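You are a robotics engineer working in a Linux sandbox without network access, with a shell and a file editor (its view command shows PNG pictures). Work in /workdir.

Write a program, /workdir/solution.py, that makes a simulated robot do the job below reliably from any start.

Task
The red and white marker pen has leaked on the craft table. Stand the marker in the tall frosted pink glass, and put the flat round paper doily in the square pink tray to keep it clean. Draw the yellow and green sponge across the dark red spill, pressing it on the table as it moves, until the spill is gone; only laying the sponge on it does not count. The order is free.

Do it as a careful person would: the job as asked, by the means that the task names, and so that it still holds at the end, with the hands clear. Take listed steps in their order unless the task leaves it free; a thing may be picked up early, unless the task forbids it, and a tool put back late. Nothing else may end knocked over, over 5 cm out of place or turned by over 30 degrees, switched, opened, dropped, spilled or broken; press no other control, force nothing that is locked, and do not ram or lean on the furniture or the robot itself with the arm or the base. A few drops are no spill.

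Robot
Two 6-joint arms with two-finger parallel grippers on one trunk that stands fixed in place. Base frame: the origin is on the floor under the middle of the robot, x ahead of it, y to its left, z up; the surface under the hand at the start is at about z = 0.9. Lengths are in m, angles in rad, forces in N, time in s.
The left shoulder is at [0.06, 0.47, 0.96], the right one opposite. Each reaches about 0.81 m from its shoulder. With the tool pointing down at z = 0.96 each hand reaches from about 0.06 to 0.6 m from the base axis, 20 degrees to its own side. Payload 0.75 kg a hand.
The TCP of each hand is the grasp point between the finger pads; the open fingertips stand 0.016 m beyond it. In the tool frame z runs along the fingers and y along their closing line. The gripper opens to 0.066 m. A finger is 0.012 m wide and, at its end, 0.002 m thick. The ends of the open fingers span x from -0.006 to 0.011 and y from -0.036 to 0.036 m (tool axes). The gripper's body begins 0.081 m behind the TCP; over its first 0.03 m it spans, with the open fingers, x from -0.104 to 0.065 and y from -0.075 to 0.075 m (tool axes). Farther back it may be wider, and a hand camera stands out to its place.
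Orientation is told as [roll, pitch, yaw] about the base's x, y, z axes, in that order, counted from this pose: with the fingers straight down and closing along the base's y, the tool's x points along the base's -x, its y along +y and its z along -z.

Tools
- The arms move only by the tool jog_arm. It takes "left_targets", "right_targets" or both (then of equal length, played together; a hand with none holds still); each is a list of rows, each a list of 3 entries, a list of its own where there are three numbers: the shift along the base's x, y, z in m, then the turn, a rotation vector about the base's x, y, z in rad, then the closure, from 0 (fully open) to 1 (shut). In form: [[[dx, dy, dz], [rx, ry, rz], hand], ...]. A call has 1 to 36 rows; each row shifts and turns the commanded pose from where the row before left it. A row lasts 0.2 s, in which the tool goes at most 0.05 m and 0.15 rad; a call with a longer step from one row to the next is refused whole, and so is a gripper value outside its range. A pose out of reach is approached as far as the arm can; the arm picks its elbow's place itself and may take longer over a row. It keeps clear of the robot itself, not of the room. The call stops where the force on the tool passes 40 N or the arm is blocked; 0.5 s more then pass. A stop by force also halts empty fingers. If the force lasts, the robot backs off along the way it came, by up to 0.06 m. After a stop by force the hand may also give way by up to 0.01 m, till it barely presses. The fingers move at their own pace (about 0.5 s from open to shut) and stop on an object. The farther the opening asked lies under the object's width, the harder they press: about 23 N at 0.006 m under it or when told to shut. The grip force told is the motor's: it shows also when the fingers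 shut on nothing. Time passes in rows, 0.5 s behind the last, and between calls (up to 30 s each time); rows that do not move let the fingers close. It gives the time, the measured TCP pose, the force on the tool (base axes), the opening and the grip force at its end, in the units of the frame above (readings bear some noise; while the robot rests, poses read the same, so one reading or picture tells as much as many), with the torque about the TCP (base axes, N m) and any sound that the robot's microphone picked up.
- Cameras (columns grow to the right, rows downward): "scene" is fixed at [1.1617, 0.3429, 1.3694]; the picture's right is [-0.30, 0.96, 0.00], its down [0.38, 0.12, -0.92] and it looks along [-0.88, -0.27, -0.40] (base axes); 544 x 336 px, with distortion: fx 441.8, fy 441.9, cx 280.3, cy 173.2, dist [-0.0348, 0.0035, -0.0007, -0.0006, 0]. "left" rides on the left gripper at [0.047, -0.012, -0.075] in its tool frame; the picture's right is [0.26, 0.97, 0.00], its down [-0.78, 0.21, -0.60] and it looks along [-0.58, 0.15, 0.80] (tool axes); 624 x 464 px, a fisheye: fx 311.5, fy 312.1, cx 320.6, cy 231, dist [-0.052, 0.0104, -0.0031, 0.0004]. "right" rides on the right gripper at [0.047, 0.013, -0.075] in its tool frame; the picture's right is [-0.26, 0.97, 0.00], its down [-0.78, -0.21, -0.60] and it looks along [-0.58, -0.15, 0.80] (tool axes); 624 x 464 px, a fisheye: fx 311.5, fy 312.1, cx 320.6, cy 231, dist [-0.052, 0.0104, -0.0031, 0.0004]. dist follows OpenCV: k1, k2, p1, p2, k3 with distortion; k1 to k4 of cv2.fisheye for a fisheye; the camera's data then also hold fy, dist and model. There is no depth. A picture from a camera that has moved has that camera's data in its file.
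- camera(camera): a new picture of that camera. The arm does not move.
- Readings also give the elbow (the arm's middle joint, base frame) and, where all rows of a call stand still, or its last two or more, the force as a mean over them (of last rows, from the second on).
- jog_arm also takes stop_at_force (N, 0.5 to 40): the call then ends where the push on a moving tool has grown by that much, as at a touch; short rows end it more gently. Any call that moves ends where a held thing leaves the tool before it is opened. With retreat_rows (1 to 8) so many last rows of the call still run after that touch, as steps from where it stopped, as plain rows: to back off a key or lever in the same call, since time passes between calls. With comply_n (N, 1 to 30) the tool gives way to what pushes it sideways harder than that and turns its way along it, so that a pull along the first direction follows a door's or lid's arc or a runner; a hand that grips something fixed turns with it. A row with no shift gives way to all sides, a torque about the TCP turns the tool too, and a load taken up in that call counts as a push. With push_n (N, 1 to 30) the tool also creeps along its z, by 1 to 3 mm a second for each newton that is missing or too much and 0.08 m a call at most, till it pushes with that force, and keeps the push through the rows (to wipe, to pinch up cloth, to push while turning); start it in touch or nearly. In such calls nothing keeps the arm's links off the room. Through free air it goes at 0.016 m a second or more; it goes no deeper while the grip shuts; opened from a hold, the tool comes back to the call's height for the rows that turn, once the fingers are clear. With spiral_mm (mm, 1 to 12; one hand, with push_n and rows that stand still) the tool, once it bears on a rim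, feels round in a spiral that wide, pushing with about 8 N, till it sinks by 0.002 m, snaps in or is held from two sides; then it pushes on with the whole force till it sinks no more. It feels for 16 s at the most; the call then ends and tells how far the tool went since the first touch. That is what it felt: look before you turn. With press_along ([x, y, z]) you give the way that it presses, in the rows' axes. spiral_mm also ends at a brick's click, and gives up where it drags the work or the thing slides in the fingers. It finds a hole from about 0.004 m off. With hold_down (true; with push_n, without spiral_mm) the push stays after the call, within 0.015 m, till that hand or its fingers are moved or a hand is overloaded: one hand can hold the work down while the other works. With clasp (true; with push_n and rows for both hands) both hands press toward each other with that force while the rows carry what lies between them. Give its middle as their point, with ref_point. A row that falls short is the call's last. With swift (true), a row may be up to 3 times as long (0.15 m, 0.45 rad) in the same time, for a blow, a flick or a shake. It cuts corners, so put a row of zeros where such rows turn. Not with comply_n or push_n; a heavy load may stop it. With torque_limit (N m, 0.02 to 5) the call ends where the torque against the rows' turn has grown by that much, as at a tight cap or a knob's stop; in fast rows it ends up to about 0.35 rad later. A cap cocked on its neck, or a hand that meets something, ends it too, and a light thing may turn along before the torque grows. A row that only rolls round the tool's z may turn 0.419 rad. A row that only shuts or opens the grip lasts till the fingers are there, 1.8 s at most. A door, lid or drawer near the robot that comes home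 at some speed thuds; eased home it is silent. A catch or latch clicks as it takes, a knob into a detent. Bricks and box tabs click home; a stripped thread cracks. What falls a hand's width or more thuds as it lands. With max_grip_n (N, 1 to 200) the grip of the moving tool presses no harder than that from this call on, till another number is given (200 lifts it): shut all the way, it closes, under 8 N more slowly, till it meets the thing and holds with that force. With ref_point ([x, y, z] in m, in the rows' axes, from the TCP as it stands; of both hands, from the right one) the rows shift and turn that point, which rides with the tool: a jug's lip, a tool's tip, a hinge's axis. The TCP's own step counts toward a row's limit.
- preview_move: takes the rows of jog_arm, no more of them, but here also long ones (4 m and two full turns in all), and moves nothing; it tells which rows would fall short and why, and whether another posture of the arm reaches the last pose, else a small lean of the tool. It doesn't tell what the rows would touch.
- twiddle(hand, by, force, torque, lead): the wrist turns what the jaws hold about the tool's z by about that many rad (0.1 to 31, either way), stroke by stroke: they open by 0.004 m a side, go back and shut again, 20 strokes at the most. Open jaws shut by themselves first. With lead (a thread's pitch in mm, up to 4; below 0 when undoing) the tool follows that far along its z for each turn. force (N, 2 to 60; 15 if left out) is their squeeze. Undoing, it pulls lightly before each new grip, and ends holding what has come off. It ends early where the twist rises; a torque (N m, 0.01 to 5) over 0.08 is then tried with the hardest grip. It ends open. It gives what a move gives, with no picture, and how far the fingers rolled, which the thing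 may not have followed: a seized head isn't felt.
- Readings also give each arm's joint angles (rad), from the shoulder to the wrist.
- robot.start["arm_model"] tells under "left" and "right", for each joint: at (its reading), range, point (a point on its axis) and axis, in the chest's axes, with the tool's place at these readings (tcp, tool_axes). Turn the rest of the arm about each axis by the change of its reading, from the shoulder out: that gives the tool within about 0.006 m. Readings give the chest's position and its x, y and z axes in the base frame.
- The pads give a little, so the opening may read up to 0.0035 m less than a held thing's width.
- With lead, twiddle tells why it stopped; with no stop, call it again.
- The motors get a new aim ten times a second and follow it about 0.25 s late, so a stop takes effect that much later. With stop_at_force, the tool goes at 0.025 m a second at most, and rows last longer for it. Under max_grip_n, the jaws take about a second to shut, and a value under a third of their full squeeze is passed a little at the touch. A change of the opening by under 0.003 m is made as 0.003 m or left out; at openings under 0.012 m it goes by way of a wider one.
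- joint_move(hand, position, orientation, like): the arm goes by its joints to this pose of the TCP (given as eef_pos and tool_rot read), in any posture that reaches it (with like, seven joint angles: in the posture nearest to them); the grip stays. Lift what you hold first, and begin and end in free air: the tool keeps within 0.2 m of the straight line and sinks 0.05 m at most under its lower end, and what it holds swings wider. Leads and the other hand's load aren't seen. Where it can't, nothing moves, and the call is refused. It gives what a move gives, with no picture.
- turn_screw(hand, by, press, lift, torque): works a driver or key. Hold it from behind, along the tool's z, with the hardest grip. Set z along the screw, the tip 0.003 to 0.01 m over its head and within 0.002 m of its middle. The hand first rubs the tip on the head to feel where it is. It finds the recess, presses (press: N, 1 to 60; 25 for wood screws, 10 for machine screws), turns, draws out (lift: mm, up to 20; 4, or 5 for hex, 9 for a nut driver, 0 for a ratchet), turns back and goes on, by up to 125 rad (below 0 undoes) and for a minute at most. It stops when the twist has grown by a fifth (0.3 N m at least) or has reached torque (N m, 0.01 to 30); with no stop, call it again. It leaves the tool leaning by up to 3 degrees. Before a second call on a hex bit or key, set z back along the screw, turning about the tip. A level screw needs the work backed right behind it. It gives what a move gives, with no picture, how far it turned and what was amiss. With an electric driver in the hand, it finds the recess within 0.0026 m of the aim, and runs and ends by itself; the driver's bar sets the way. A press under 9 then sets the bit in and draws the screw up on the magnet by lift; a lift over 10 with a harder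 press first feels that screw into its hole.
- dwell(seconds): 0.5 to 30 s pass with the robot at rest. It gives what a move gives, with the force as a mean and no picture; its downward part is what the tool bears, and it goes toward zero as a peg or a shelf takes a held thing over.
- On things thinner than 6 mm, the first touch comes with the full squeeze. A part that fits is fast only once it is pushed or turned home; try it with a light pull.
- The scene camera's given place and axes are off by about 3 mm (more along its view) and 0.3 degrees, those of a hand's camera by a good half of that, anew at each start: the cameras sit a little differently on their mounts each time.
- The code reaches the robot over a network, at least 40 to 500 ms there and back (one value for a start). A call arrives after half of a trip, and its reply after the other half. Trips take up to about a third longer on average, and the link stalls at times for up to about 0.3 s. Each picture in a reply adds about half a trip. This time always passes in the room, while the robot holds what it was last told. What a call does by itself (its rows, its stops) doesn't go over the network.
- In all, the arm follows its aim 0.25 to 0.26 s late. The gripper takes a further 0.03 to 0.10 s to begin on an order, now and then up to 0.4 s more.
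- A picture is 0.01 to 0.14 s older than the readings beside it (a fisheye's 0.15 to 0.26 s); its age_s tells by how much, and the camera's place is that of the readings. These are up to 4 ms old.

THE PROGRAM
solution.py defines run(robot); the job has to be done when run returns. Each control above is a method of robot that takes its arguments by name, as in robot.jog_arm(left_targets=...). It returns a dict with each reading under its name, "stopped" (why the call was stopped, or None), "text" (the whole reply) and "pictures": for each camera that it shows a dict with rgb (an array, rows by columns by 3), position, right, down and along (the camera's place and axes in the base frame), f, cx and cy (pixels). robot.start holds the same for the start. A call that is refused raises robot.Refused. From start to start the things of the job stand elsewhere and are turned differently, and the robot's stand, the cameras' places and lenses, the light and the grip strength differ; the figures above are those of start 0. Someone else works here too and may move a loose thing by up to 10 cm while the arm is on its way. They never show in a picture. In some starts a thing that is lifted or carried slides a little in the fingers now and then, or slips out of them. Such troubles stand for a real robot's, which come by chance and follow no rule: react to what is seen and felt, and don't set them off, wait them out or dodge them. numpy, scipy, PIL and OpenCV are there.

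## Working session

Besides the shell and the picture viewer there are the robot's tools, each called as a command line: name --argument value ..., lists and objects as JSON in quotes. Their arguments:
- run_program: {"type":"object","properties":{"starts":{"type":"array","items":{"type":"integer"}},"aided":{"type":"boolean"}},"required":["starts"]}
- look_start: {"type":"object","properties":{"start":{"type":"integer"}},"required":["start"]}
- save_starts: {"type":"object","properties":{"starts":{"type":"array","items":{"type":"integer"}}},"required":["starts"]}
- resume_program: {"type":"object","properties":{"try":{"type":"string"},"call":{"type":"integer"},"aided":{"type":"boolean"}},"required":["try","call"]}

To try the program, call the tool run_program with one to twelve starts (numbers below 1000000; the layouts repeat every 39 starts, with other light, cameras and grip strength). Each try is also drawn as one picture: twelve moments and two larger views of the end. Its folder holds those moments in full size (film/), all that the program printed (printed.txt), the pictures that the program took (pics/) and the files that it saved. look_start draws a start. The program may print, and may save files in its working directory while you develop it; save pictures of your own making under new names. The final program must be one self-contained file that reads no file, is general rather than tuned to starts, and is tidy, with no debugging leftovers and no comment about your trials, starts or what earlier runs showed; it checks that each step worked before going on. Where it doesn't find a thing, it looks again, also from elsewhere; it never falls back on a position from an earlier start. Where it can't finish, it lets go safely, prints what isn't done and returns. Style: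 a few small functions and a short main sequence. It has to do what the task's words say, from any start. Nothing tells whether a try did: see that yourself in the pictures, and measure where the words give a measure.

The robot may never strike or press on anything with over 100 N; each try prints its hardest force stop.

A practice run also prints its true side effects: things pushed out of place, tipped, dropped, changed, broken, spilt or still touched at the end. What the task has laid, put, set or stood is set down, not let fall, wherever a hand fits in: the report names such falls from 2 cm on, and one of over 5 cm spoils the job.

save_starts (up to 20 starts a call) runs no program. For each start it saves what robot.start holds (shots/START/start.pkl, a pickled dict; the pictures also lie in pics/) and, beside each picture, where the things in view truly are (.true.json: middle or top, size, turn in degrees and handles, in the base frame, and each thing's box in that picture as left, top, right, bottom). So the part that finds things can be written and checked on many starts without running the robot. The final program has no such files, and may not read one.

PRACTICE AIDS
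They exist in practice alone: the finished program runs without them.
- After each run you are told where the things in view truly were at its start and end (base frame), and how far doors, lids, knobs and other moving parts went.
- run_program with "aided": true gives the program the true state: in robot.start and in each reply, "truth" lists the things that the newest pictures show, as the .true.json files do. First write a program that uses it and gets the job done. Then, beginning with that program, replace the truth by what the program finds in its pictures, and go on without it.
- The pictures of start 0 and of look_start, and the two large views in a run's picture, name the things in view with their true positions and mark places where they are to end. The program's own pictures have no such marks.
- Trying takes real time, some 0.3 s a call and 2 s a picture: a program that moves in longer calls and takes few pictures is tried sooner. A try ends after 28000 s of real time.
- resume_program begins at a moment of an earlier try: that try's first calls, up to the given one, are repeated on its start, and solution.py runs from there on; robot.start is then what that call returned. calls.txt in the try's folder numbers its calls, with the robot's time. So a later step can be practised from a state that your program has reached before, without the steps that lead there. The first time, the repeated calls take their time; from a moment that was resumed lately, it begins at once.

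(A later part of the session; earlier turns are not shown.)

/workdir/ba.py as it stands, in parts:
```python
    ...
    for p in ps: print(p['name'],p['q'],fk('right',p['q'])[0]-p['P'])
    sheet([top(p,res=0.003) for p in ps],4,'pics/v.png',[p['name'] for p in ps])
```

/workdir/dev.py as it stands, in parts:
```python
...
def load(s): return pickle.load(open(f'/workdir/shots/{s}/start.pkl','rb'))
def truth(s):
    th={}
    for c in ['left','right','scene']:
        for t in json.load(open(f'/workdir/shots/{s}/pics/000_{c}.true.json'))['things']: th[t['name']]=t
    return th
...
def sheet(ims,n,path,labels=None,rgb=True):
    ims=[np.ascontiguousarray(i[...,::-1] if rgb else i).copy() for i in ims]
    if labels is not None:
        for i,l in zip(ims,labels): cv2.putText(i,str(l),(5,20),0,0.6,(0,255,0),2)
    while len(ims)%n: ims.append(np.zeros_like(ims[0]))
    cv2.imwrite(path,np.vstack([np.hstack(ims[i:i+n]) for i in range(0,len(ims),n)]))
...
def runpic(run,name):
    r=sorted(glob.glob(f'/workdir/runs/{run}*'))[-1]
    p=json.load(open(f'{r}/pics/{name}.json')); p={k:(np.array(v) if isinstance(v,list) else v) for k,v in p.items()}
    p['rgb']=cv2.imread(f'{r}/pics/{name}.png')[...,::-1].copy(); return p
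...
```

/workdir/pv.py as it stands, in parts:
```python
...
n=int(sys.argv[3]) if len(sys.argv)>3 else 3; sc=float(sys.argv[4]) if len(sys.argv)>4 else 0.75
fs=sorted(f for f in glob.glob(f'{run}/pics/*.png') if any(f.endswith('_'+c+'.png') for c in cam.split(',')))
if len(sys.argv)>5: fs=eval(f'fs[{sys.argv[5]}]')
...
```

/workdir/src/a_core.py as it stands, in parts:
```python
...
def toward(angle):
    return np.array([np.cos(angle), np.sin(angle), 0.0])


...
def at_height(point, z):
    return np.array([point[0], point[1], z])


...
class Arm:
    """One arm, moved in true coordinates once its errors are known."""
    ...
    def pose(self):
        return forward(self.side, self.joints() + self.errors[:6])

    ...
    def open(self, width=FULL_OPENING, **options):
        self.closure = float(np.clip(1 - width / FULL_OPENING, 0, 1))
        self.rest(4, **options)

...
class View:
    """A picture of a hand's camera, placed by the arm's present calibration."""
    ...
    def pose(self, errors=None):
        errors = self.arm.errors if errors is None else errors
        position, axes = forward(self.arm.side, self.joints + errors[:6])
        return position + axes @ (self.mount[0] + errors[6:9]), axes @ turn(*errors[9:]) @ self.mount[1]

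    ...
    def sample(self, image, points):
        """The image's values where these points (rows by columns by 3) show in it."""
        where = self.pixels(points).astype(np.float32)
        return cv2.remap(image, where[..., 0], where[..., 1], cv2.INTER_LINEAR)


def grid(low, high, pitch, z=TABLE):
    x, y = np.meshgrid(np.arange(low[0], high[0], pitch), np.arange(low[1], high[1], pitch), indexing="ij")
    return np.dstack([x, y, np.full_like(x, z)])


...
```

run_program --starts '[0,1,12,22]' --aided true

```text
start 0: the program ran to its end; ended at 95 s after 57 calls; force stops 0; side effects: none; picture: runs/012_start0/film.png
truly, at the start (base frame, m): marker pen middle [0.539, -0.223, 0.909], turned -1.0 degrees; pink tumbler top [0.32, -0.364, 0.909], turned -69.0 degrees; flat paper doily middle [0.43, 0.049, 0.9], its own corners [[0.479, 0.118, 0.9], [0.36, 0.098, 0.9], [0.38, -0.02, 0.9], [0.499, 0.0, 0.9]], 100% lying open; doily tray middle [0.484, 0.179, 0.911], turned 76.0 degrees; sponge middle [0.337, -0.153, 0.916]; frosted glass middle [0.32, -0.364, 0.958], turned -69.0 degrees; hanging ribbon middle [0.632, -0.457, 0.921], its own corners [[0.531, -0.392, 0.9], [0.554, -0.362, 0.9], [0.582, -0.497, 0.9], [0.546, -0.488, 0.9]], 54% lying open
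truly, at the end (base frame, m): marker pen middle [0.539, -0.223, 0.909], turned -1.0 degrees; pink tumbler top [0.32, -0.364, 0.909], turned -69.0 degrees; flat paper doily middle [0.43, 0.049, 0.9], its own corners [[0.479, 0.118, 0.9], [0.36, 0.098, 0.9], [0.38, -0.02, 0.9], [0.499, 0.0, 0.9]], 100% lying open; doily tray middle [0.484, 0.179, 0.911], turned 76.0 degrees; sponge middle [0.337, -0.153, 0.916]; frosted glass middle [0.32, -0.364, 0.958], turned -69.0 degrees
misfit 0.24 9 [array([-0.9, -0.1, -0.1,  0.1, -0. ,  0.1]), array([ 0.3,  0.5,  0. , -3.4,  3.8,  1.3])]

start 1: the program ran to its end; ended at 84 s after 57 calls; force stops 0; side effects: none; picture: runs/012_start1/film.png
truly, at the start (base frame, m): marker pen middle [0.465, -0.261, 0.909], turned 141.0 degrees; pink tumbler top [0.329, -0.421, 0.909], turned 96.0 degrees; flat paper doily middle [0.43, 0.05, 0.9], its own corners [[0.479, 0.119, 0.9], [0.36, 0.099, 0.9], [0.381, -0.02, 0.9], [0.5, 0.001, 0.9]], 100% lying open; doily tray middle [0.451, 0.305, 0.911], turned -70.0 degrees; sponge middle [0.343, -0.069, 0.916]; frosted glass middle [0.329, -0.421, 0.958], turned 96.0 degrees
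truly, at the end (base frame, m): marker pen middle [0.465, -0.261, 0.909], turned 141.0 degrees; pink tumbler top [0.329, -0.421, 0.909], turned 96.0 degrees; flat paper doily middle [0.43, 0.05, 0.9], its own corners [[0.479, 0.119, 0.9], [0.36, 0.099, 0.9], [0.381, -0.02, 0.9], [0.5, 0.001, 0.9]], 100% lying open; doily tray middle [0.451, 0.305, 0.911], turned -70.0 degrees; sponge middle [0.343, -0.069, 0.916]; frosted glass middle [0.329, -0.421, 0.958], turned 96.0 degrees
misfit 0.26 6 [array([ 1.3, -0.2, -0.1, -3.6, -0.4,  0.6]), array([-0.1,  0. ,  0.2, -0.1, -1.1,  1. ])]

start 12: the program ran to its end; ended at 87 s after 57 calls; force stops 0; side effects: none; picture: runs/012_start12/film.png
truly, at the start (base frame, m): marker pen middle [0.344, -0.135, 0.909], turned -148.0 degrees; pink tumbler top [0.426, -0.305, 0.909], turned 67.0 degrees; flat paper doily middle [0.43, 0.05, 0.9], its own corners [[0.479, 0.119, 0.9], [0.36, 0.099, 0.9], [0.381, -0.02, 0.9], [0.5, 0.001, 0.9]], 100% lying open; doily tray middle [0.422, 0.36, 0.911], turned 74.0 degrees; sponge middle [0.317, -0.021, 0.916]; frosted glass middle [0.426, -0.305, 0.958], turned 67.0 degrees
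truly, at the end (base frame, m): marker pen middle [0.344, -0.135, 0.909], turned -148.0 degrees; pink tumbler top [0.426, -0.305, 0.909], turned 67.0 degrees; flat paper doily middle [0.43, 0.05, 0.9], its own corners [[0.479, 0.119, 0.9], [0.36, 0.099, 0.9], [0.381, -0.02, 0.9], [0.5, 0.001, 0.9]], 100% lying open; doily tray middle [0.422, 0.36, 0.911], turned 74.0 degrees; sponge middle [0.317, -0.021, 0.916]; frosted glass middle [0.426, -0.305, 0.958], turned 67.0 degrees
misfit 0.31 7 [array([-0.1, -0.2,  0. , -0.1, -1.7,  3.3]), array([-0.7,  0. , -0.1,  1.3, -0.2, -1. ])]

start 22: the program ran to its end; ended at 90 s after 57 calls; force stops 0; side effects: none; picture: runs/012_start22/film.png
truly, at the start (base frame, m): marker pen middle [0.5, -0.227, 0.909], turned 42.0 degrees; pink tumbler top [0.39, -0.337, 0.909], turned -123.0 degrees; flat paper doily middle [0.43, 0.05, 0.9], its own corners [[0.479, 0.119, 0.9], [0.36, 0.099, 0.9], [0.381, -0.02, 0.9], [0.5, 0.001, 0.9]], 100% lying open; doily tray middle [0.395, 0.335, 0.911], turned -8.0 degrees; sponge middle [0.303, -0.229, 0.916]; frosted glass middle [0.39, -0.337, 0.958], turned -123.0 degrees
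truly, at the end (base frame, m): marker pen middle [0.5, -0.227, 0.909], turned 42.0 degrees; pink tumbler top [0.39, -0.337, 0.909], turned -123.0 degrees; flat paper doily middle [0.43, 0.05, 0.9], its own corners [[0.479, 0.119, 0.9], [0.36, 0.099, 0.9], [0.381, -0.02, 0.9], [0.5, 0.001, 0.9]], 100% lying open; doily tray middle [0.395, 0.335, 0.911], turned -8.0 degrees; sponge middle [0.303, -0.229, 0.916]; frosted glass middle [0.39, -0.337, 0.958], turned -123.0 degrees
misfit 0.38 7 [array([-0.3, -0.1,  0. ,  0.5, -0.1,  1.5]), array([-0.9, -0.2, -0.1,  1.8,  1. , -0.7])]
```

run_program --starts '[2,3,4,5,6,7,8,9,10,11,13,14]' --aided true

```text
start 2: the program ran to its end; ended at 95 s after 57 calls; force stops 0; side effects: none; picture: runs/013_start2/film.png
truly, at the start (base frame, m): marker pen middle [0.538, -0.298, 0.909], turned -148.0 degrees; pink tumbler top [0.372, -0.325, 0.909], turned -101.0 degrees; flat paper doily middle [0.43, 0.05, 0.9], its own corners [[0.479, 0.12, 0.9], [0.36, 0.099, 0.9], [0.381, -0.02, 0.9], [0.5, 0.001, 0.9]], 100% lying open; doily tray middle [0.547, 0.225, 0.911], turned -66.0 degrees; sponge middle [0.377, -0.113, 0.916]; frosted glass middle [0.372, -0.325, 0.958], turned -101.0 degrees; hanging ribbon middle [0.632, -0.457, 0.921], its own corners [[0.531, -0.392, 0.9], [0.554, -0.362, 0.9], [0.582, -0.497, 0.9], [0.546, -0.488, 0.9]], 54% lying open
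truly, at the end (base frame, m): marker pen middle [0.538, -0.298, 0.909], turned -148.0 degrees; pink tumbler top [0.372, -0.325, 0.909], turned -101.0 degrees; flat paper doily middle [0.43, 0.05, 0.9], its own corners [[0.479, 0.12, 0.9], [0.36, 0.099, 0.9], [0.381, -0.02, 0.9], [0.5, 0.001, 0.9]], 100% lying open; doily tray middle [0.547, 0.225, 0.911], turned -66.0 degrees; sponge middle [0.377, -0.113, 0.916]; frosted glass middle [0.372, -0.325, 0.958], turned -101.0 degrees
misfit 0.2 8 [array([-0.1, -0.1,  0.1,  0.4, -0.1, -0.5]), array([ 0.2,  0.1, -0.1, -0.4, -0. ,  0.4])]

start 3: the program ran to its end; ended at 78 s after 57 calls; force stops 0; side effects: none; picture: runs/013_start3/film.png
truly, at the start (base frame, m): marker pen middle [0.342, -0.314, 0.909], turned -150.0 degrees; pink tumbler top [0.427, -0.43, 0.909], turned 78.0 degrees; flat paper doily middle [0.38, -0.001, 0.9], its own corners [[0.428, 0.069, 0.9], [0.31, 0.048, 0.9], [0.331, -0.07, 0.904], [0.449, -0.049, 0.9]], 100% lying open; doily tray middle [0.424, 0.119, 0.911], turned -145.0 degrees; sponge middle [0.337, -0.089, 0.917]; frosted glass middle [0.427, -0.43, 0.958], turned 78.0 degrees; hanging ribbon middle [0.582, -0.507, 0.921], its own corners [[0.48, -0.442, 0.9], [0.504, -0.412, 0.9], [0.532, -0.547, 0.9], [0.495, -0.538, 0.9]], 54% lying open
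truly, at the end (base frame, m): marker pen middle [0.342, -0.314, 0.909], turned -150.0 degrees; pink tumbler top [0.427, -0.43, 0.909], turned 78.0 degrees; flat paper doily middle [0.38, -0.001, 0.9], its own corners [[0.428, 0.069, 0.9], [0.31, 0.048, 0.9], [0.331, -0.07, 0.904], [0.449, -0.049, 0.9]], 100% lying open; doily tray middle [0.424, 0.119, 0.911], turned -145.0 degrees; sponge middle [0.337, -0.089, 0.917]; frosted glass middle [0.427, -0.43, 0.958], turned 78.0 degrees; hanging ribbon middle [0.582, -0.507, 0.921], its own corners [[0.48, -0.442, 0.9], [0.504, -0.412, 0.9], [0.532, -0.547, 0.9], [0.495, -0.538, 0.9]], 54% lying open
misfit 0.19 8 [array([-0.1, -0.1, -0. , -0.7, -0.6, -2.3]), array([-0. ,  0.2,  0.1, -0.5,  0.4,  0.8])]

start 4: the program ran to its end; ended at 83 s after 57 calls; force stops 0; side effects: none; picture: runs/013_start4/film.png
truly, at the start (base frame, m): marker pen middle [0.317, -0.278, 0.909], turned 111.0 degrees; pink tumbler top [0.299, -0.401, 0.909], turned 128.0 degrees; flat paper doily middle [0.38, 0.05, 0.9], its own corners [[0.429, 0.12, 0.9], [0.31, 0.099, 0.9], [0.331, -0.02, 0.9], [0.45, 0.001, 0.9]], 100% lying open; doily tray middle [0.477, 0.342, 0.911], turned -15.0 degrees; sponge middle [0.26, -0.063, 0.916]; frosted glass middle [0.299, -0.401, 0.958], turned 128.0 degrees; hanging ribbon middle [0.582, -0.457, 0.921], its own corners [[0.481, -0.392, 0.9], [0.504, -0.362, 0.9], [0.532, -0.497, 0.9], [0.496, -0.488, 0.9]], 54% lying open; bead dish middle [0.79, 0.39, 0.917], turned -180.0 degrees
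truly, at the end (base frame, m): marker pen middle [0.317, -0.278, 0.909], turned 111.0 degrees; pink tumbler top [0.299, -0.401, 0.909], turned 128.0 degrees; flat paper doily middle [0.38, 0.05, 0.9], its own corners [[0.429, 0.12, 0.9], [0.31, 0.099, 0.9], [0.331, -0.02, 0.9], [0.45, 0.001, 0.9]], 100% lying open; doily tray middle [0.477, 0.342, 0.911], turned -15.0 degrees; sponge middle [0.26, -0.063, 0.916]; frosted glass middle [0.299, -0.401, 0.958], turned 128.0 degrees; hanging ribbon middle [0.582, -0.457, 0.921], its own corners [[0.481, -0.392, 0.9], [0.504, -0.362, 0.9], [0.532, -0.497, 0.9], [0.496, -0.488, 0.9]], 54% lying open
misfit 0.22 7 [array([-1.7, -0. ,  0. ,  3.6, -1.2,  3.1]), array([ 0.1, -0.2, -0.1, -1.5,  1.2, -0.5])]

start 5: the program ran to its end; ended at 84 s after 57 calls; force stops 0; side effects: none; picture: runs/013_start5/film.png
truly, at the start (base frame, m): marker pen middle [0.301, -0.206, 0.909], turned -174.0 degrees; pink tumbler top [0.318, -0.414, 0.909], turned -146.0 degrees; flat paper doily middle [0.38, 0.049, 0.9], its own corners [[0.429, 0.118, 0.9], [0.31, 0.098, 0.9], [0.331, -0.02, 0.9], [0.449, 0.0, 0.9]], 100% lying open; doily tray middle [0.391, 0.171, 0.911], turned 81.0 degrees; sponge middle [0.293, -0.051, 0.916]; frosted glass middle [0.318, -0.414, 0.958], turned -146.0 degrees; hanging ribbon middle [0.582, -0.457, 0.921], its own corners [[0.48, -0.392, 0.9], [0.504, -0.362, 0.9], [0.532, -0.497, 0.9], [0.495, -0.488, 0.9]], 54% lying open
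truly, at the end (base frame, m): marker pen middle [0.301, -0.206, 0.909], turned -174.0 degrees; pink tumbler top [0.318, -0.414, 0.909], turned -146.0 degrees; flat paper doily middle [0.38, 0.049, 0.9], its own corners [[0.429, 0.118, 0.9], [0.31, 0.098, 0.9], [0.331, -0.02, 0.9], [0.449, 0.0, 0.9]], 100% lying open; doily tray middle [0.391, 0.171, 0.911], turned 81.0 degrees; sponge middle [0.293, -0.051, 0.916]; frosted glass middle [0.318, -0.414, 0.958], turned -146.0 degrees; hanging ribbon middle [0.582, -0.457, 0.921], its own corners [[0.48, -0.392, 0.9], [0.504, -0.362, 0.9], [0.532, -0.497, 0.9], [0.495, -0.488, 0.9]], 54% lying open
misfit 0.19 6 [array([-1.7,  0.4, -0.3,  3.4, -1.2,  0.7]), array([ 0.5, -0. ,  0.3, -1.7, -0.7,  5.4])]

start 6: the program ran to its end; ended at 92 s after 57 calls; force stops 0; side effects: none; picture: runs/013_start6/film.png
truly, at the start (base frame, m): marker pen middle [0.365, -0.165, 0.909], turned -173.0 degrees; pink tumbler top [0.344, -0.266, 0.909], turned 105.0 degrees; flat paper doily middle [0.379, 0.1, 0.9], its own corners [[0.428, 0.169, 0.9], [0.31, 0.149, 0.9], [0.33, 0.031, 0.9], [0.449, 0.051, 0.9]], 100% lying open; doily tray middle [0.467, 0.212, 0.911], turned 64.0 degrees; sponge middle [0.269, -0.028, 0.916]; frosted glass middle [0.344, -0.266, 0.958], turned 105.0 degrees; hanging ribbon middle [0.582, -0.407, 0.921], its own corners [[0.481, -0.342, 0.9], [0.504, -0.312, 0.9], [0.532, -0.447, 0.9], [0.496, -0.438, 0.9]], 54% lying open
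truly, at the end (base frame, m): marker pen middle [0.365, -0.165, 0.909], turned -173.0 degrees; pink tumbler top [0.344, -0.266, 0.909], turned 105.0 degrees; flat paper doily middle [0.379, 0.1, 0.9], its own corners [[0.428, 0.169, 0.9], [0.31, 0.149, 0.9], [0.33, 0.031, 0.9], [0.449, 0.051, 0.9]], 100% lying open; doily tray middle [0.467, 0.212, 0.911], turned 64.0 degrees; sponge middle [0.269, -0.028, 0.916]; frosted glass middle [0.344, -0.266, 0.958], turned 105.0 degrees; hanging ribbon middle [0.582, -0.407, 0.921], its own corners [[0.481, -0.342, 0.9], [0.504, -0.312, 0.9], [0.532, -0.447, 0.9], [0.496, -0.438, 0.9]], 54% lying open
misfit 0.2 6 [array([ 0.2, -0.1,  0.1, -0.4, -0.6,  2.9]), array([-0.3,  0.2,  0.1,  0.9, -0.8,  1.7])]

start 7: the program ran to its end; ended at 90 s after 57 calls; force stops 0; side effects: none; picture: runs/013_start7/film.png
truly, at the start (base frame, m): marker pen middle [0.504, -0.275, 0.909], turned 93.0 degrees; pink tumbler top [0.36, -0.433, 0.909], turned 105.0 degrees; flat paper doily middle [0.38, 0.05, 0.9], its own corners [[0.429, 0.119, 0.9], [0.31, 0.099, 0.9], [0.331, -0.02, 0.9], [0.45, 0.001, 0.9]], 100% lying open; doily tray middle [0.438, 0.305, 0.911], turned -45.0 degrees; sponge middle [0.348, -0.174, 0.916]; frosted glass middle [0.36, -0.433, 0.958], turned 105.0 degrees; hanging ribbon middle [0.582, -0.457, 0.921], its own corners [[0.48, -0.392, 0.9], [0.504, -0.362, 0.9], [0.532, -0.497, 0.9], [0.495, -0.488, 0.9]], 54% lying open
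truly, at the end (base frame, m): marker pen middle [0.504, -0.275, 0.909], turned 93.0 degrees; pink tumbler top [0.36, -0.433, 0.909], turned 105.0 degrees; flat paper doily middle [0.38, 0.05, 0.9], its own corners [[0.429, 0.119, 0.9], [0.31, 0.099, 0.9], [0.331, -0.02, 0.9], [0.45, 0.001, 0.9]], 100% lying open; doily tray middle [0.438, 0.305, 0.911], turned -45.0 degrees; sponge middle [0.348, -0.174, 0.916]; frosted glass middle [0.36, -0.433, 0.958], turned 105.0 degrees; hanging ribbon middle [0.582, -0.457, 0.921], its own corners [[0.48, -0.392, 0.9], [0.504, -0.362, 0.9], [0.532, -0.497, 0.9], [0.495, -0.488, 0.9]], 54% lying open
misfit 0.2 6 [array([ 0.7, -0.1,  0.2, -0. ,  0.4, -0.6]), array([ 1.9,  0.2, -0.3, -3.4, -2.4, -1.6])]

start 8: the program ran to its end; ended at 86 s after 57 calls; force stops 0; side effects: none; picture: runs/013_start8/film.png
truly, at the start (base frame, m): marker pen middle [0.442, -0.29, 0.909], turned -137.0 degrees; pink tumbler top [0.326, -0.346, 0.909], turned 173.0 degrees; flat paper doily middle [0.43, 0.05, 0.9], its own corners [[0.479, 0.119, 0.9], [0.36, 0.099, 0.9], [0.381, -0.02, 0.902], [0.5, 0.001, 0.9]], 100% lying open; doily tray middle [0.483, 0.241, 0.911], turned 61.0 degrees; sponge middle [0.348, -0.031, 0.916]; frosted glass middle [0.326, -0.346, 0.958], turned 173.0 degrees
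truly, at the end (base frame, m): marker pen middle [0.442, -0.29, 0.909], turned -137.0 degrees; pink tumbler top [0.326, -0.346, 0.909], turned 173.0 degrees; flat paper doily middle [0.43, 0.05, 0.9], its own corners [[0.479, 0.119, 0.9], [0.36, 0.099, 0.9], [0.381, -0.02, 0.902], [0.5, 0.001, 0.9]], 100% lying open; doily tray middle [0.483, 0.241, 0.911], turned 61.0 degrees; sponge middle [0.348, -0.031, 0.916]; frosted glass middle [0.326, -0.346, 0.958], turned 173.0 degrees
misfit 0.24 7 [array([ 0.1, -0.1, -0.1, -1.3,  0.5,  3.7]), array([-0.8, -0. , -0. ,  1.3,  2.1, -0.1])]

start 9: the program ran to its end; ended at 95 s after 57 calls; force stops 0; side effects: none; picture: runs/013_start9/film.png
truly, at the start (base frame, m): marker pen middle [0.478, -0.18, 0.909], turned -162.0 degrees; pink tumbler top [0.364, -0.368, 0.909], turned -55.0 degrees; flat paper doily middle [0.38, 0.1, 0.9], its own corners [[0.429, 0.17, 0.9], [0.31, 0.149, 0.9], [0.331, 0.03, 0.9], [0.45, 0.051, 0.9]], 100% lying open; doily tray middle [0.417, 0.385, 0.911], turned 67.0 degrees; sponge middle [0.336, -0.179, 0.916]; frosted glass middle [0.364, -0.368, 0.958], turned -55.0 degrees; hanging ribbon middle [0.582, -0.407, 0.921], its own corners [[0.481, -0.342, 0.9], [0.504, -0.312, 0.9], [0.532, -0.447, 0.9], [0.496, -0.438, 0.9]], 54% lying open
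truly, at the end (base frame, m): marker pen middle [0.478, -0.18, 0.909], turned -162.0 degrees; pink tumbler top [0.364, -0.368, 0.909], turned -55.0 degrees; flat paper doily middle [0.38, 0.1, 0.9], its own corners [[0.429, 0.17, 0.9], [0.31, 0.149, 0.9], [0.331, 0.03, 0.9], [0.45, 0.051, 0.9]], 100% lying open; doily tray middle [0.417, 0.385, 0.911], turned 67.0 degrees; sponge middle [0.336, -0.179, 0.916]; frosted glass middle [0.364, -0.368, 0.958], turned -55.0 degrees; hanging ribbon middle [0.582, -0.407, 0.921], its own corners [[0.481, -0.342, 0.9], [0.504, -0.312, 0.9], [0.532, -0.447, 0.9], [0.496, -0.438, 0.9]], 54% lying open
misfit 0.23 9 [array([-0.2,  0.1, -0. ,  1.9,  1.8, -0.9]), array([ 0.8,  0.1,  0.1, -0.9, -0.7,  1.4])]

start 10: the program ran to its end; ended at 79 s after 57 calls; force stops 0; side effects: none; picture: runs/013_start10/film.png
truly, at the start (base frame, m): marker pen middle [0.385, -0.239, 0.909], turned 170.0 degrees; pink tumbler top [0.436, -0.428, 0.909], turned 110.0 degrees; flat paper doily middle [0.38, 0.1, 0.9], its own corners [[0.429, 0.169, 0.9], [0.31, 0.149, 0.9], [0.331, 0.03, 0.9], [0.45, 0.051, 0.9]], 100% lying open; doily tray middle [0.475, 0.279, 0.911], turned -139.0 degrees; sponge middle [0.301, -0.075, 0.916]; frosted glass middle [0.436, -0.428, 0.958], turned 110.0 degrees; hanging ribbon middle [0.582, -0.407, 0.921], its own corners [[0.48, -0.342, 0.9], [0.504, -0.312, 0.9], [0.532, -0.447, 0.9], [0.495, -0.438, 0.9]], 54% lying open
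truly, at the end (base frame, m): marker pen middle [0.385, -0.239, 0.909], turned 170.0 degrees; pink tumbler top [0.436, -0.428, 0.909], turned 110.0 degrees; flat paper doily middle [0.38, 0.1, 0.9], its own corners [[0.429, 0.169, 0.9], [0.31, 0.149, 0.9], [0.331, 0.03, 0.9], [0.45, 0.051, 0.9]], 100% lying open; doily tray middle [0.475, 0.279, 0.911], turned -139.0 degrees; sponge middle [0.301, -0.075, 0.916]; frosted glass middle [0.436, -0.428, 0.958], turned 110.0 degrees; hanging ribbon middle [0.582, -0.407, 0.921], its own corners [[0.48, -0.342, 0.9], [0.504, -0.312, 0.9], [0.532, -0.447, 0.9], [0.495, -0.438, 0.9]], 54% lying open
misfit 0.22 9 [array([ 0.6, -0.2,  0. , -0.8,  0.8, -1.3]), array([-0.4, -0.3,  0.4,  1.7, -0.5, -4.4])]

start 11: the program ran to its end; ended at 85 s after 57 calls; force stops 0; side effects: none; picture: runs/013_start11/film.png
truly, at the start (base frame, m): marker pen middle [0.331, -0.023, 0.909], turned 177.0 degrees; pink tumbler top [0.375, -0.216, 0.909], turned 150.0 degrees; flat paper doily middle [0.38, 0.299, 0.9], its own corners [[0.428, 0.369, 0.9], [0.31, 0.348, 0.9], [0.331, 0.229, 0.9], [0.449, 0.251, 0.9]], 100% lying open; doily tray middle [0.486, 0.439, 0.911], turned 42.0 degrees; sponge middle [0.325, 0.089, 0.916]; frosted glass middle [0.375, -0.216, 0.958], turned 150.0 degrees; hanging ribbon middle [0.582, -0.207, 0.921], its own corners [[0.481, -0.142, 0.9], [0.504, -0.112, 0.9], [0.532, -0.247, 0.9], [0.496, -0.238, 0.9]], 54% lying open
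truly, at the end (base frame, m): marker pen middle [0.331, -0.023, 0.909], turned 177.0 degrees; pink tumbler top [0.375, -0.216, 0.909], turned 150.0 degrees; flat paper doily middle [0.38, 0.299, 0.9], its own corners [[0.428, 0.369, 0.9], [0.31, 0.348, 0.9], [0.331, 0.229, 0.9], [0.449, 0.251, 0.9]], 100% lying open; doily tray middle [0.486, 0.439, 0.911], turned 42.0 degrees; sponge middle [0.325, 0.089, 0.916]; frosted glass middle [0.375, -0.216, 0.958], turned 150.0 degrees
misfit 0.33 8 [array([ 0.3, -0.2,  0.4, -2.7, -2.5, -1.4]), array([-0.3, -0. , -0. , -0.7,  0.9,  1.8])]

start 13: the program ran to its end; ended at 96 s after 57 calls; force stops 0; side effects: none; picture: runs/013_start13/film.png
truly, at the start (base frame, m): marker pen middle [0.304, -0.221, 0.909], turned -89.0 degrees; pink tumbler top [0.452, -0.402, 0.909], turned -15.0 degrees; flat paper doily middle [0.43, 0.05, 0.9], its own corners [[0.479, 0.119, 0.9], [0.36, 0.099, 0.9], [0.381, -0.02, 0.9], [0.5, 0.001, 0.9]], 100% lying open; doily tray middle [0.438, 0.268, 0.911], turned -164.0 degrees; sponge middle [0.313, -0.079, 0.916]; frosted glass middle [0.452, -0.402, 0.958], turned -15.0 degrees; hanging ribbon middle [0.632, -0.457, 0.921], its own corners [[0.53, -0.392, 0.9], [0.554, -0.362, 0.9], [0.582, -0.497, 0.9], [0.545, -0.488, 0.9]], 54% lying open
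truly, at the end (base frame, m): marker pen middle [0.304, -0.221, 0.909], turned -89.0 degrees; pink tumbler top [0.452, -0.402, 0.909], turned -15.0 degrees; flat paper doily middle [0.43, 0.05, 0.9], its own corners [[0.479, 0.119, 0.9], [0.36, 0.099, 0.9], [0.381, -0.02, 0.9], [0.5, 0.001, 0.9]], 100% lying open; doily tray middle [0.438, 0.268, 0.911], turned -164.0 degrees; sponge middle [0.313, -0.079, 0.916]; frosted glass middle [0.452, -0.402, 0.958], turned -15.0 degrees
misfit 0.21 7 [array([ 1.4, -0.1, -0.1, -2.6,  2. ,  4.3]), array([-0.5,  0.1,  0. ,  2.3,  0. , -2.9])]

start 14: the program ran to its end; ended at 103 s after 57 calls; force stops 0; side effects: none; picture: runs/013_start14/film.png
truly, at the start (base frame, m): marker pen middle [0.471, -0.184, 0.909], turned 55.0 degrees; pink tumbler top [0.311, -0.403, 0.909], turned 78.0 degrees; flat paper doily middle [0.38, 0.1, 0.9], its own corners [[0.429, 0.17, 0.9], [0.31, 0.149, 0.9], [0.331, 0.03, 0.9], [0.45, 0.051, 0.9]], 100% lying open; doily tray middle [0.374, 0.317, 0.911], turned -60.0 degrees; sponge middle [0.268, -0.1, 0.916]; frosted glass middle [0.311, -0.403, 0.958], turned 78.0 degrees; hanging ribbon middle [0.582, -0.407, 0.921], its own corners [[0.481, -0.342, 0.9], [0.504, -0.312, 0.9], [0.532, -0.447, 0.9], [0.496, -0.438, 0.9]], 54% lying open
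truly, at the end (base frame, m): marker pen middle [0.471, -0.184, 0.909], turned 55.0 degrees; pink tumbler top [0.311, -0.403, 0.909], turned 78.0 degrees; flat paper doily middle [0.38, 0.1, 0.9], its own corners [[0.429, 0.17, 0.9], [0.31, 0.149, 0.9], [0.331, 0.03, 0.9], [0.45, 0.051, 0.9]], 100% lying open; doily tray middle [0.374, 0.317, 0.911], turned -60.0 degrees; sponge middle [0.268, -0.1, 0.916]; frosted glass middle [0.311, -0.403, 0.958], turned 78.0 degrees; hanging ribbon middle [0.582, -0.407, 0.921], its own corners [[0.481, -0.342, 0.9], [0.504, -0.312, 0.9], [0.532, -0.447, 0.9], [0.496, -0.438, 0.9]], 54% lying open
misfit 0.3 6 [array([ 0.7,  0. , -0.1, -2. ,  1.1,  2.3]), array([ 0.9,  0.3, -0.2, -2.5,  1.4, -0.9])]
```

```bash
cd /workdir; ls runs | tail -18 | tr '\n' ' '; ls runs/013_start3; cat > off.py <<'EOF'
"""offline replay helpers"""
import sys,glob,pickle,os,types,numpy as np,cv2
from dev import sheet
np.set_printoptions(precision=4,suppress=True,linewidth=200)
def lib(*parts):
    m=types.ModuleType('sol'); src=''.join(open(f'/workdir/src/{p}.py').read() for p in parts); exec(compile(src,'sol','exec'),m.__dict__); return m
class R: start=None
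def replay(S,run,final=True):
    d=sorted(glob.glob(f'/workdir/runs/{run}'))[-1]; L=pickle.load(open(d+'/log.pkl','rb'))
    fs=sorted(f for f in glob.glob(d+'/pics/*.png') if not os.path.basename(f).startswith('000'))
    arms=[S.Arm(R,s) for s in S.SIDES]; views=[]
    for e,f in zip(L,fs):
        if e['cam']=='scene': continue
        assert e['cam'] in os.path.basename(f)
        a=arms[e['cam']=='right']; a.reading=e['reading']; pic=dict(e['pic']); pic['rgb']=cv2.imread(f)[...,::-1]
        v=S.View(a,pic); v.truth=e['truth']; v.name=os.path.basename(f)[:-4]; v.file=f; views.append(v)
    for a,e in zip(arms,L[-1]['errors']): a.errors=e
    return arms,views
def surveys(): return sorted((os.path.basename(d) for d in glob.glob('/workdir/runs/01[2345]_*') if os.path.exists(d+'/log.pkl')),key=lambda n:int(n.split('start')[1]))
def show(im): return np.ascontiguousarray(im[::-1,::-1])
EOF
cat > t.py <<'EOF'
from off import *
S=lib('a_core'); ims=[]; names=surveys()
for r in names:
    arms,views=replay(S,r); G=S.grid((0.18,-0.62),(0.72,0.62),0.0025); acc=[]
    for v in views:
        im=v.sample(v.rgb,G).astype(np.float32); pl=v.pose()[0]; ok=(v.sample(v.free,G)>0)&(np.linalg.norm((G-pl)[...,:2],axis=2)<0.36); im[~ok]=np.nan; acc.append(im)
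    m=np.nan_to_num(np.nanmedian(acc,0)).astype(np.uint8)
    for k,z in (('marker pen',0),('sponge',0),('flat paper doily',0),('doily tray',0),('frosted glass',0)):
        c=views[-1].truth[k]['centre']; cv2.circle(m,(int((c[1]+0.62)/0.0025),int((c[0]-0.18)/0.0025)),2,(0,0,255),-1)
    ims.append(show(m))
sheet(ims,3,'pics/v.png',names)
EOF
python3 t.py 2>&1 | grep -v -i warn
```

```text
011_start12 011_start22 012_start0 012_start1 012_start12 012_start22 013_start10 013_start11 013_start13 013_start14 013_start2 013_start3 013_start4 013_start5 013_start6 013_start7 013_start8 013_start9 calls.txt
film
film.png
log.pkl
moves.txt
pics
printed.txt
solution.py
  m=np.nan_to_num(np.nanmedian(acc,0)).astype(np.uint8)
```

View /workdir/pics/v.png

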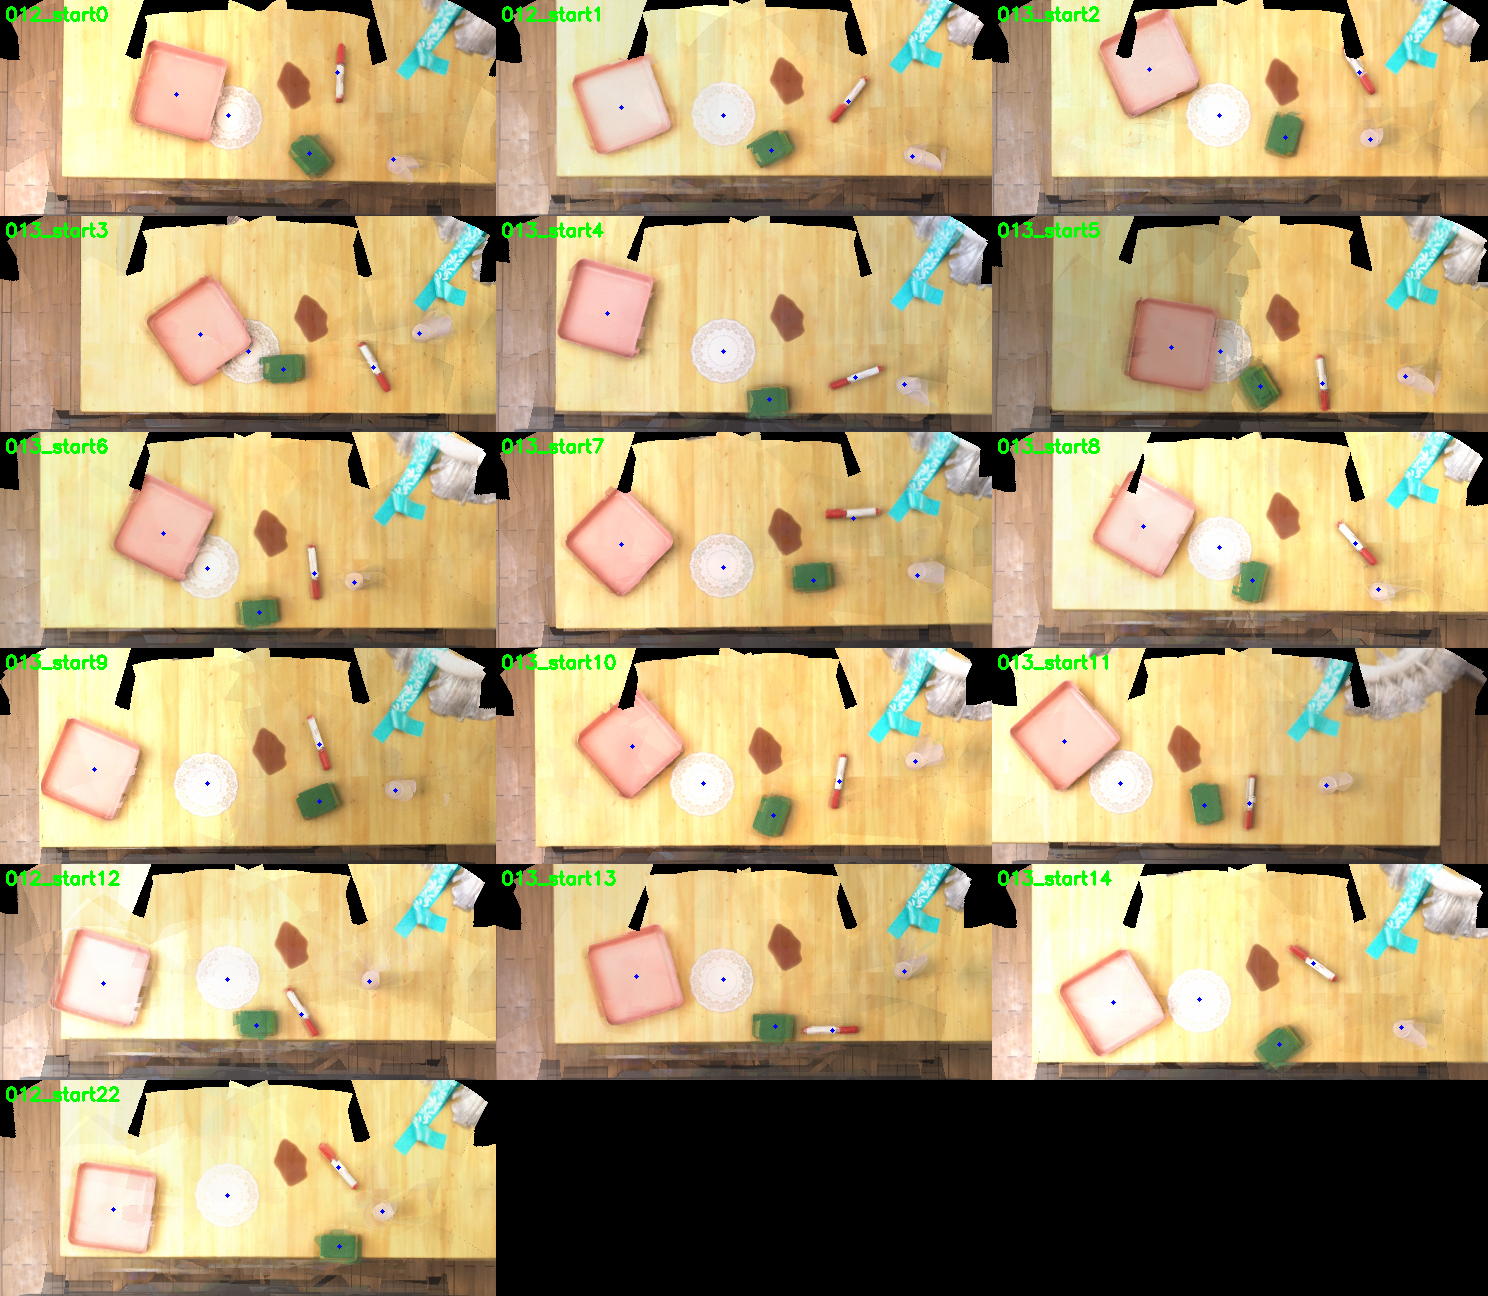

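```bash
cd /workdir; cat > t.py <<'EOF'
from off import *
S=lib('a_core'); names=surveys(); data={}
def rect(c,yaw,xs,ys,z):
    a=S.toward(yaw); b=S.toward(yaw+np.pi/2); return np.array([[S.at_height(c,z)+a*x+b*y for x in xs for y in ys]])
for r in names:
    arms,views=replay(S,r); T=views[-1].truth
    G=S.grid((0.29,-0.45),(0.6,0.42),0.01)
    for v in views:
        pl=v.pose()[0]
        def get(P):
            ok=(v.sample(v.free,P)>0)&(np.linalg.norm((P-pl)[...,:2],axis=2)<0.33); return v.sample(v.rgb,P)[ok].astype(float)
        w=get(G)
        if len(w)<100: continue
        w=w[(w[:,1]-w[:,2]>np.percentile(w[:,1]-w[:,2],40))]; W=np.median(w,0)
        m=T['marker pen']; d=np.array(T['flat paper doily']['centre']); t=T['doily tray']; L=np.linspace
        reg={'wood':None,'sponge':rect(T['sponge']['centre'],0,L(-.015,.015,5),L(-.015,.015,5),0.932),
         'red':rect(m['centre'],np.radians(m['yaw']),L(.04,.06,8),L(-.003,.003,3),0.909),'white':rect(m['centre'],np.radians(m['yaw']),L(-.035,.005,8),L(-.003,.003,3),0.909),
         'spill':rect(d+[0.085,-0.16,0],0,L(-.02,.02,6),L(-.015,.015,5),0.9),'doily':rect(d+[0,-0.02,0],0,L(-.03,.03,9),L(-.02,.005,5),0.9),
         'tray':rect(t['centre'],np.radians(t['yaw']),L(-.07,.07,9),L(-.07,.07,9),0.904),'rim':rect(t['centre'],np.radians(t['yaw']),L(-.07,.07,9),(-.094,.094),0.918),
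         'glass':np.array([[S.at_height(T['frosted glass']['centre'],z) for z in L(0.92,1.0,20)]])}
        for k,P in reg.items():
            c=w[::max(1,len(w)//40)] if P is None else get(P)
            if len(c): data.setdefault(k,[]).append(np.c_[c,np.tile(W,(len(c),1))])
data={k:np.vstack(v) for k,v in data.items()}; pickle.dump(data,open('col.pkl','wb'))
for k,d in data.items():
    c=d[:,:3]; print(k,len(d),'rgb',np.percentile(c,[3,50,97],axis=0).T.round().tolist())
print('wood ref',np.percentile(data['wood'][:,3:],[0,3,50,97,100],axis=0).T.tolist())
cols={'wood':(0,170,220),'sponge':(0,150,0),'red':(0,0,255),'white':(150,150,150),'spill':(0,0,90),'doily':(255,0,0),'tray':(200,100,255),'rim':(160,0,160),'glass':(200,200,0)}
ims=[]
for mode in range(3):
    im=np.full((560,560,3),255,np.uint8)
    for k,d in data.items():
        c=d[:,:3]+5; W=d[:,3:]+5; lc=np.log(c); lw=np.log(W)
        if mode==0: x=lc[:,0]-lc[:,1]; y=lc[:,1]-lc[:,2]
        if mode==1: l=lc-lw; x=l[:,0]-l[:,1]+0.12; y=l[:,1]-l[:,2]+0.45
        if mode==2: x=lc[:,0]-lc[:,1]; y=(lc-lw)[:,1]*0.6+0.6
        for a,b in list(zip(x,y))[::max(1,len(x)//2500)]: cv2.circle(im,(int(180+a*300),int(450-b*450)),1,cols[k],-1)
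    for t in np.arange(-0.6,1.3,0.2): cv2.line(im,(int(180+t*300),0),(int(180+t*300),560),(200,200,200) if abs(t)>.01 else (0,0,0)); cv2.line(im,(0,int(450-t*450)),(560,int(450-t*450)),(200,200,200) if abs(t)>.01 else (0,0,0))
    for i,(k,c) in enumerate(cols.items()): cv2.putText(im,k,(470,20+18*i),0,0.55,c,2)
    ims.append(im)
sheet(ims,3,'pics/v.png',rgb=False)
EOF
python3 t.py 2>&1 | grep -v -i warn
```

```text
wood 10831 rgb [[175.0, 243.0, 255.0], [140.0, 209.0, 255.0], [87.0, 137.0, 208.0]]
rim 1301 rgb [[164.0, 243.0, 255.0], [98.0, 164.0, 241.0], [83.0, 145.0, 230.0]]
tray 6459 rgb [[183.0, 253.0, 255.0], [140.0, 210.0, 255.0], [126.0, 194.0, 253.0]]
doily 5310 rgb [[181.0, 251.0, 255.0], [171.0, 245.0, 255.0], [163.0, 242.0, 255.0]]
sponge 2616 rgb [[55.0, 80.0, 102.0], [95.0, 124.0, 153.0], [57.0, 80.0, 102.0]]
spill 3135 rgb [[125.0, 158.0, 187.0], [66.0, 89.0, 112.0], [39.0, 59.0, 85.0]]
glass 1536 rgb [[176.0, 225.0, 255.0], [147.0, 200.0, 252.0], [123.0, 190.0, 243.0]]
white 1898 rgb [[181.0, 248.0, 255.0], [153.0, 242.0, 255.0], [125.0, 237.0, 255.0]]
red 1910 rgb [[142.0, 220.0, 255.0], [50.0, 86.0, 159.0], [42.0, 78.0, 146.0]]
wood ref [[153.0, 190.0, 246.0, 255.0, 255.0], [132.0, 170.0, 211.0, 253.0, 255.0], [81.0, 104.0, 139.0, 197.0, 215.0]]
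```

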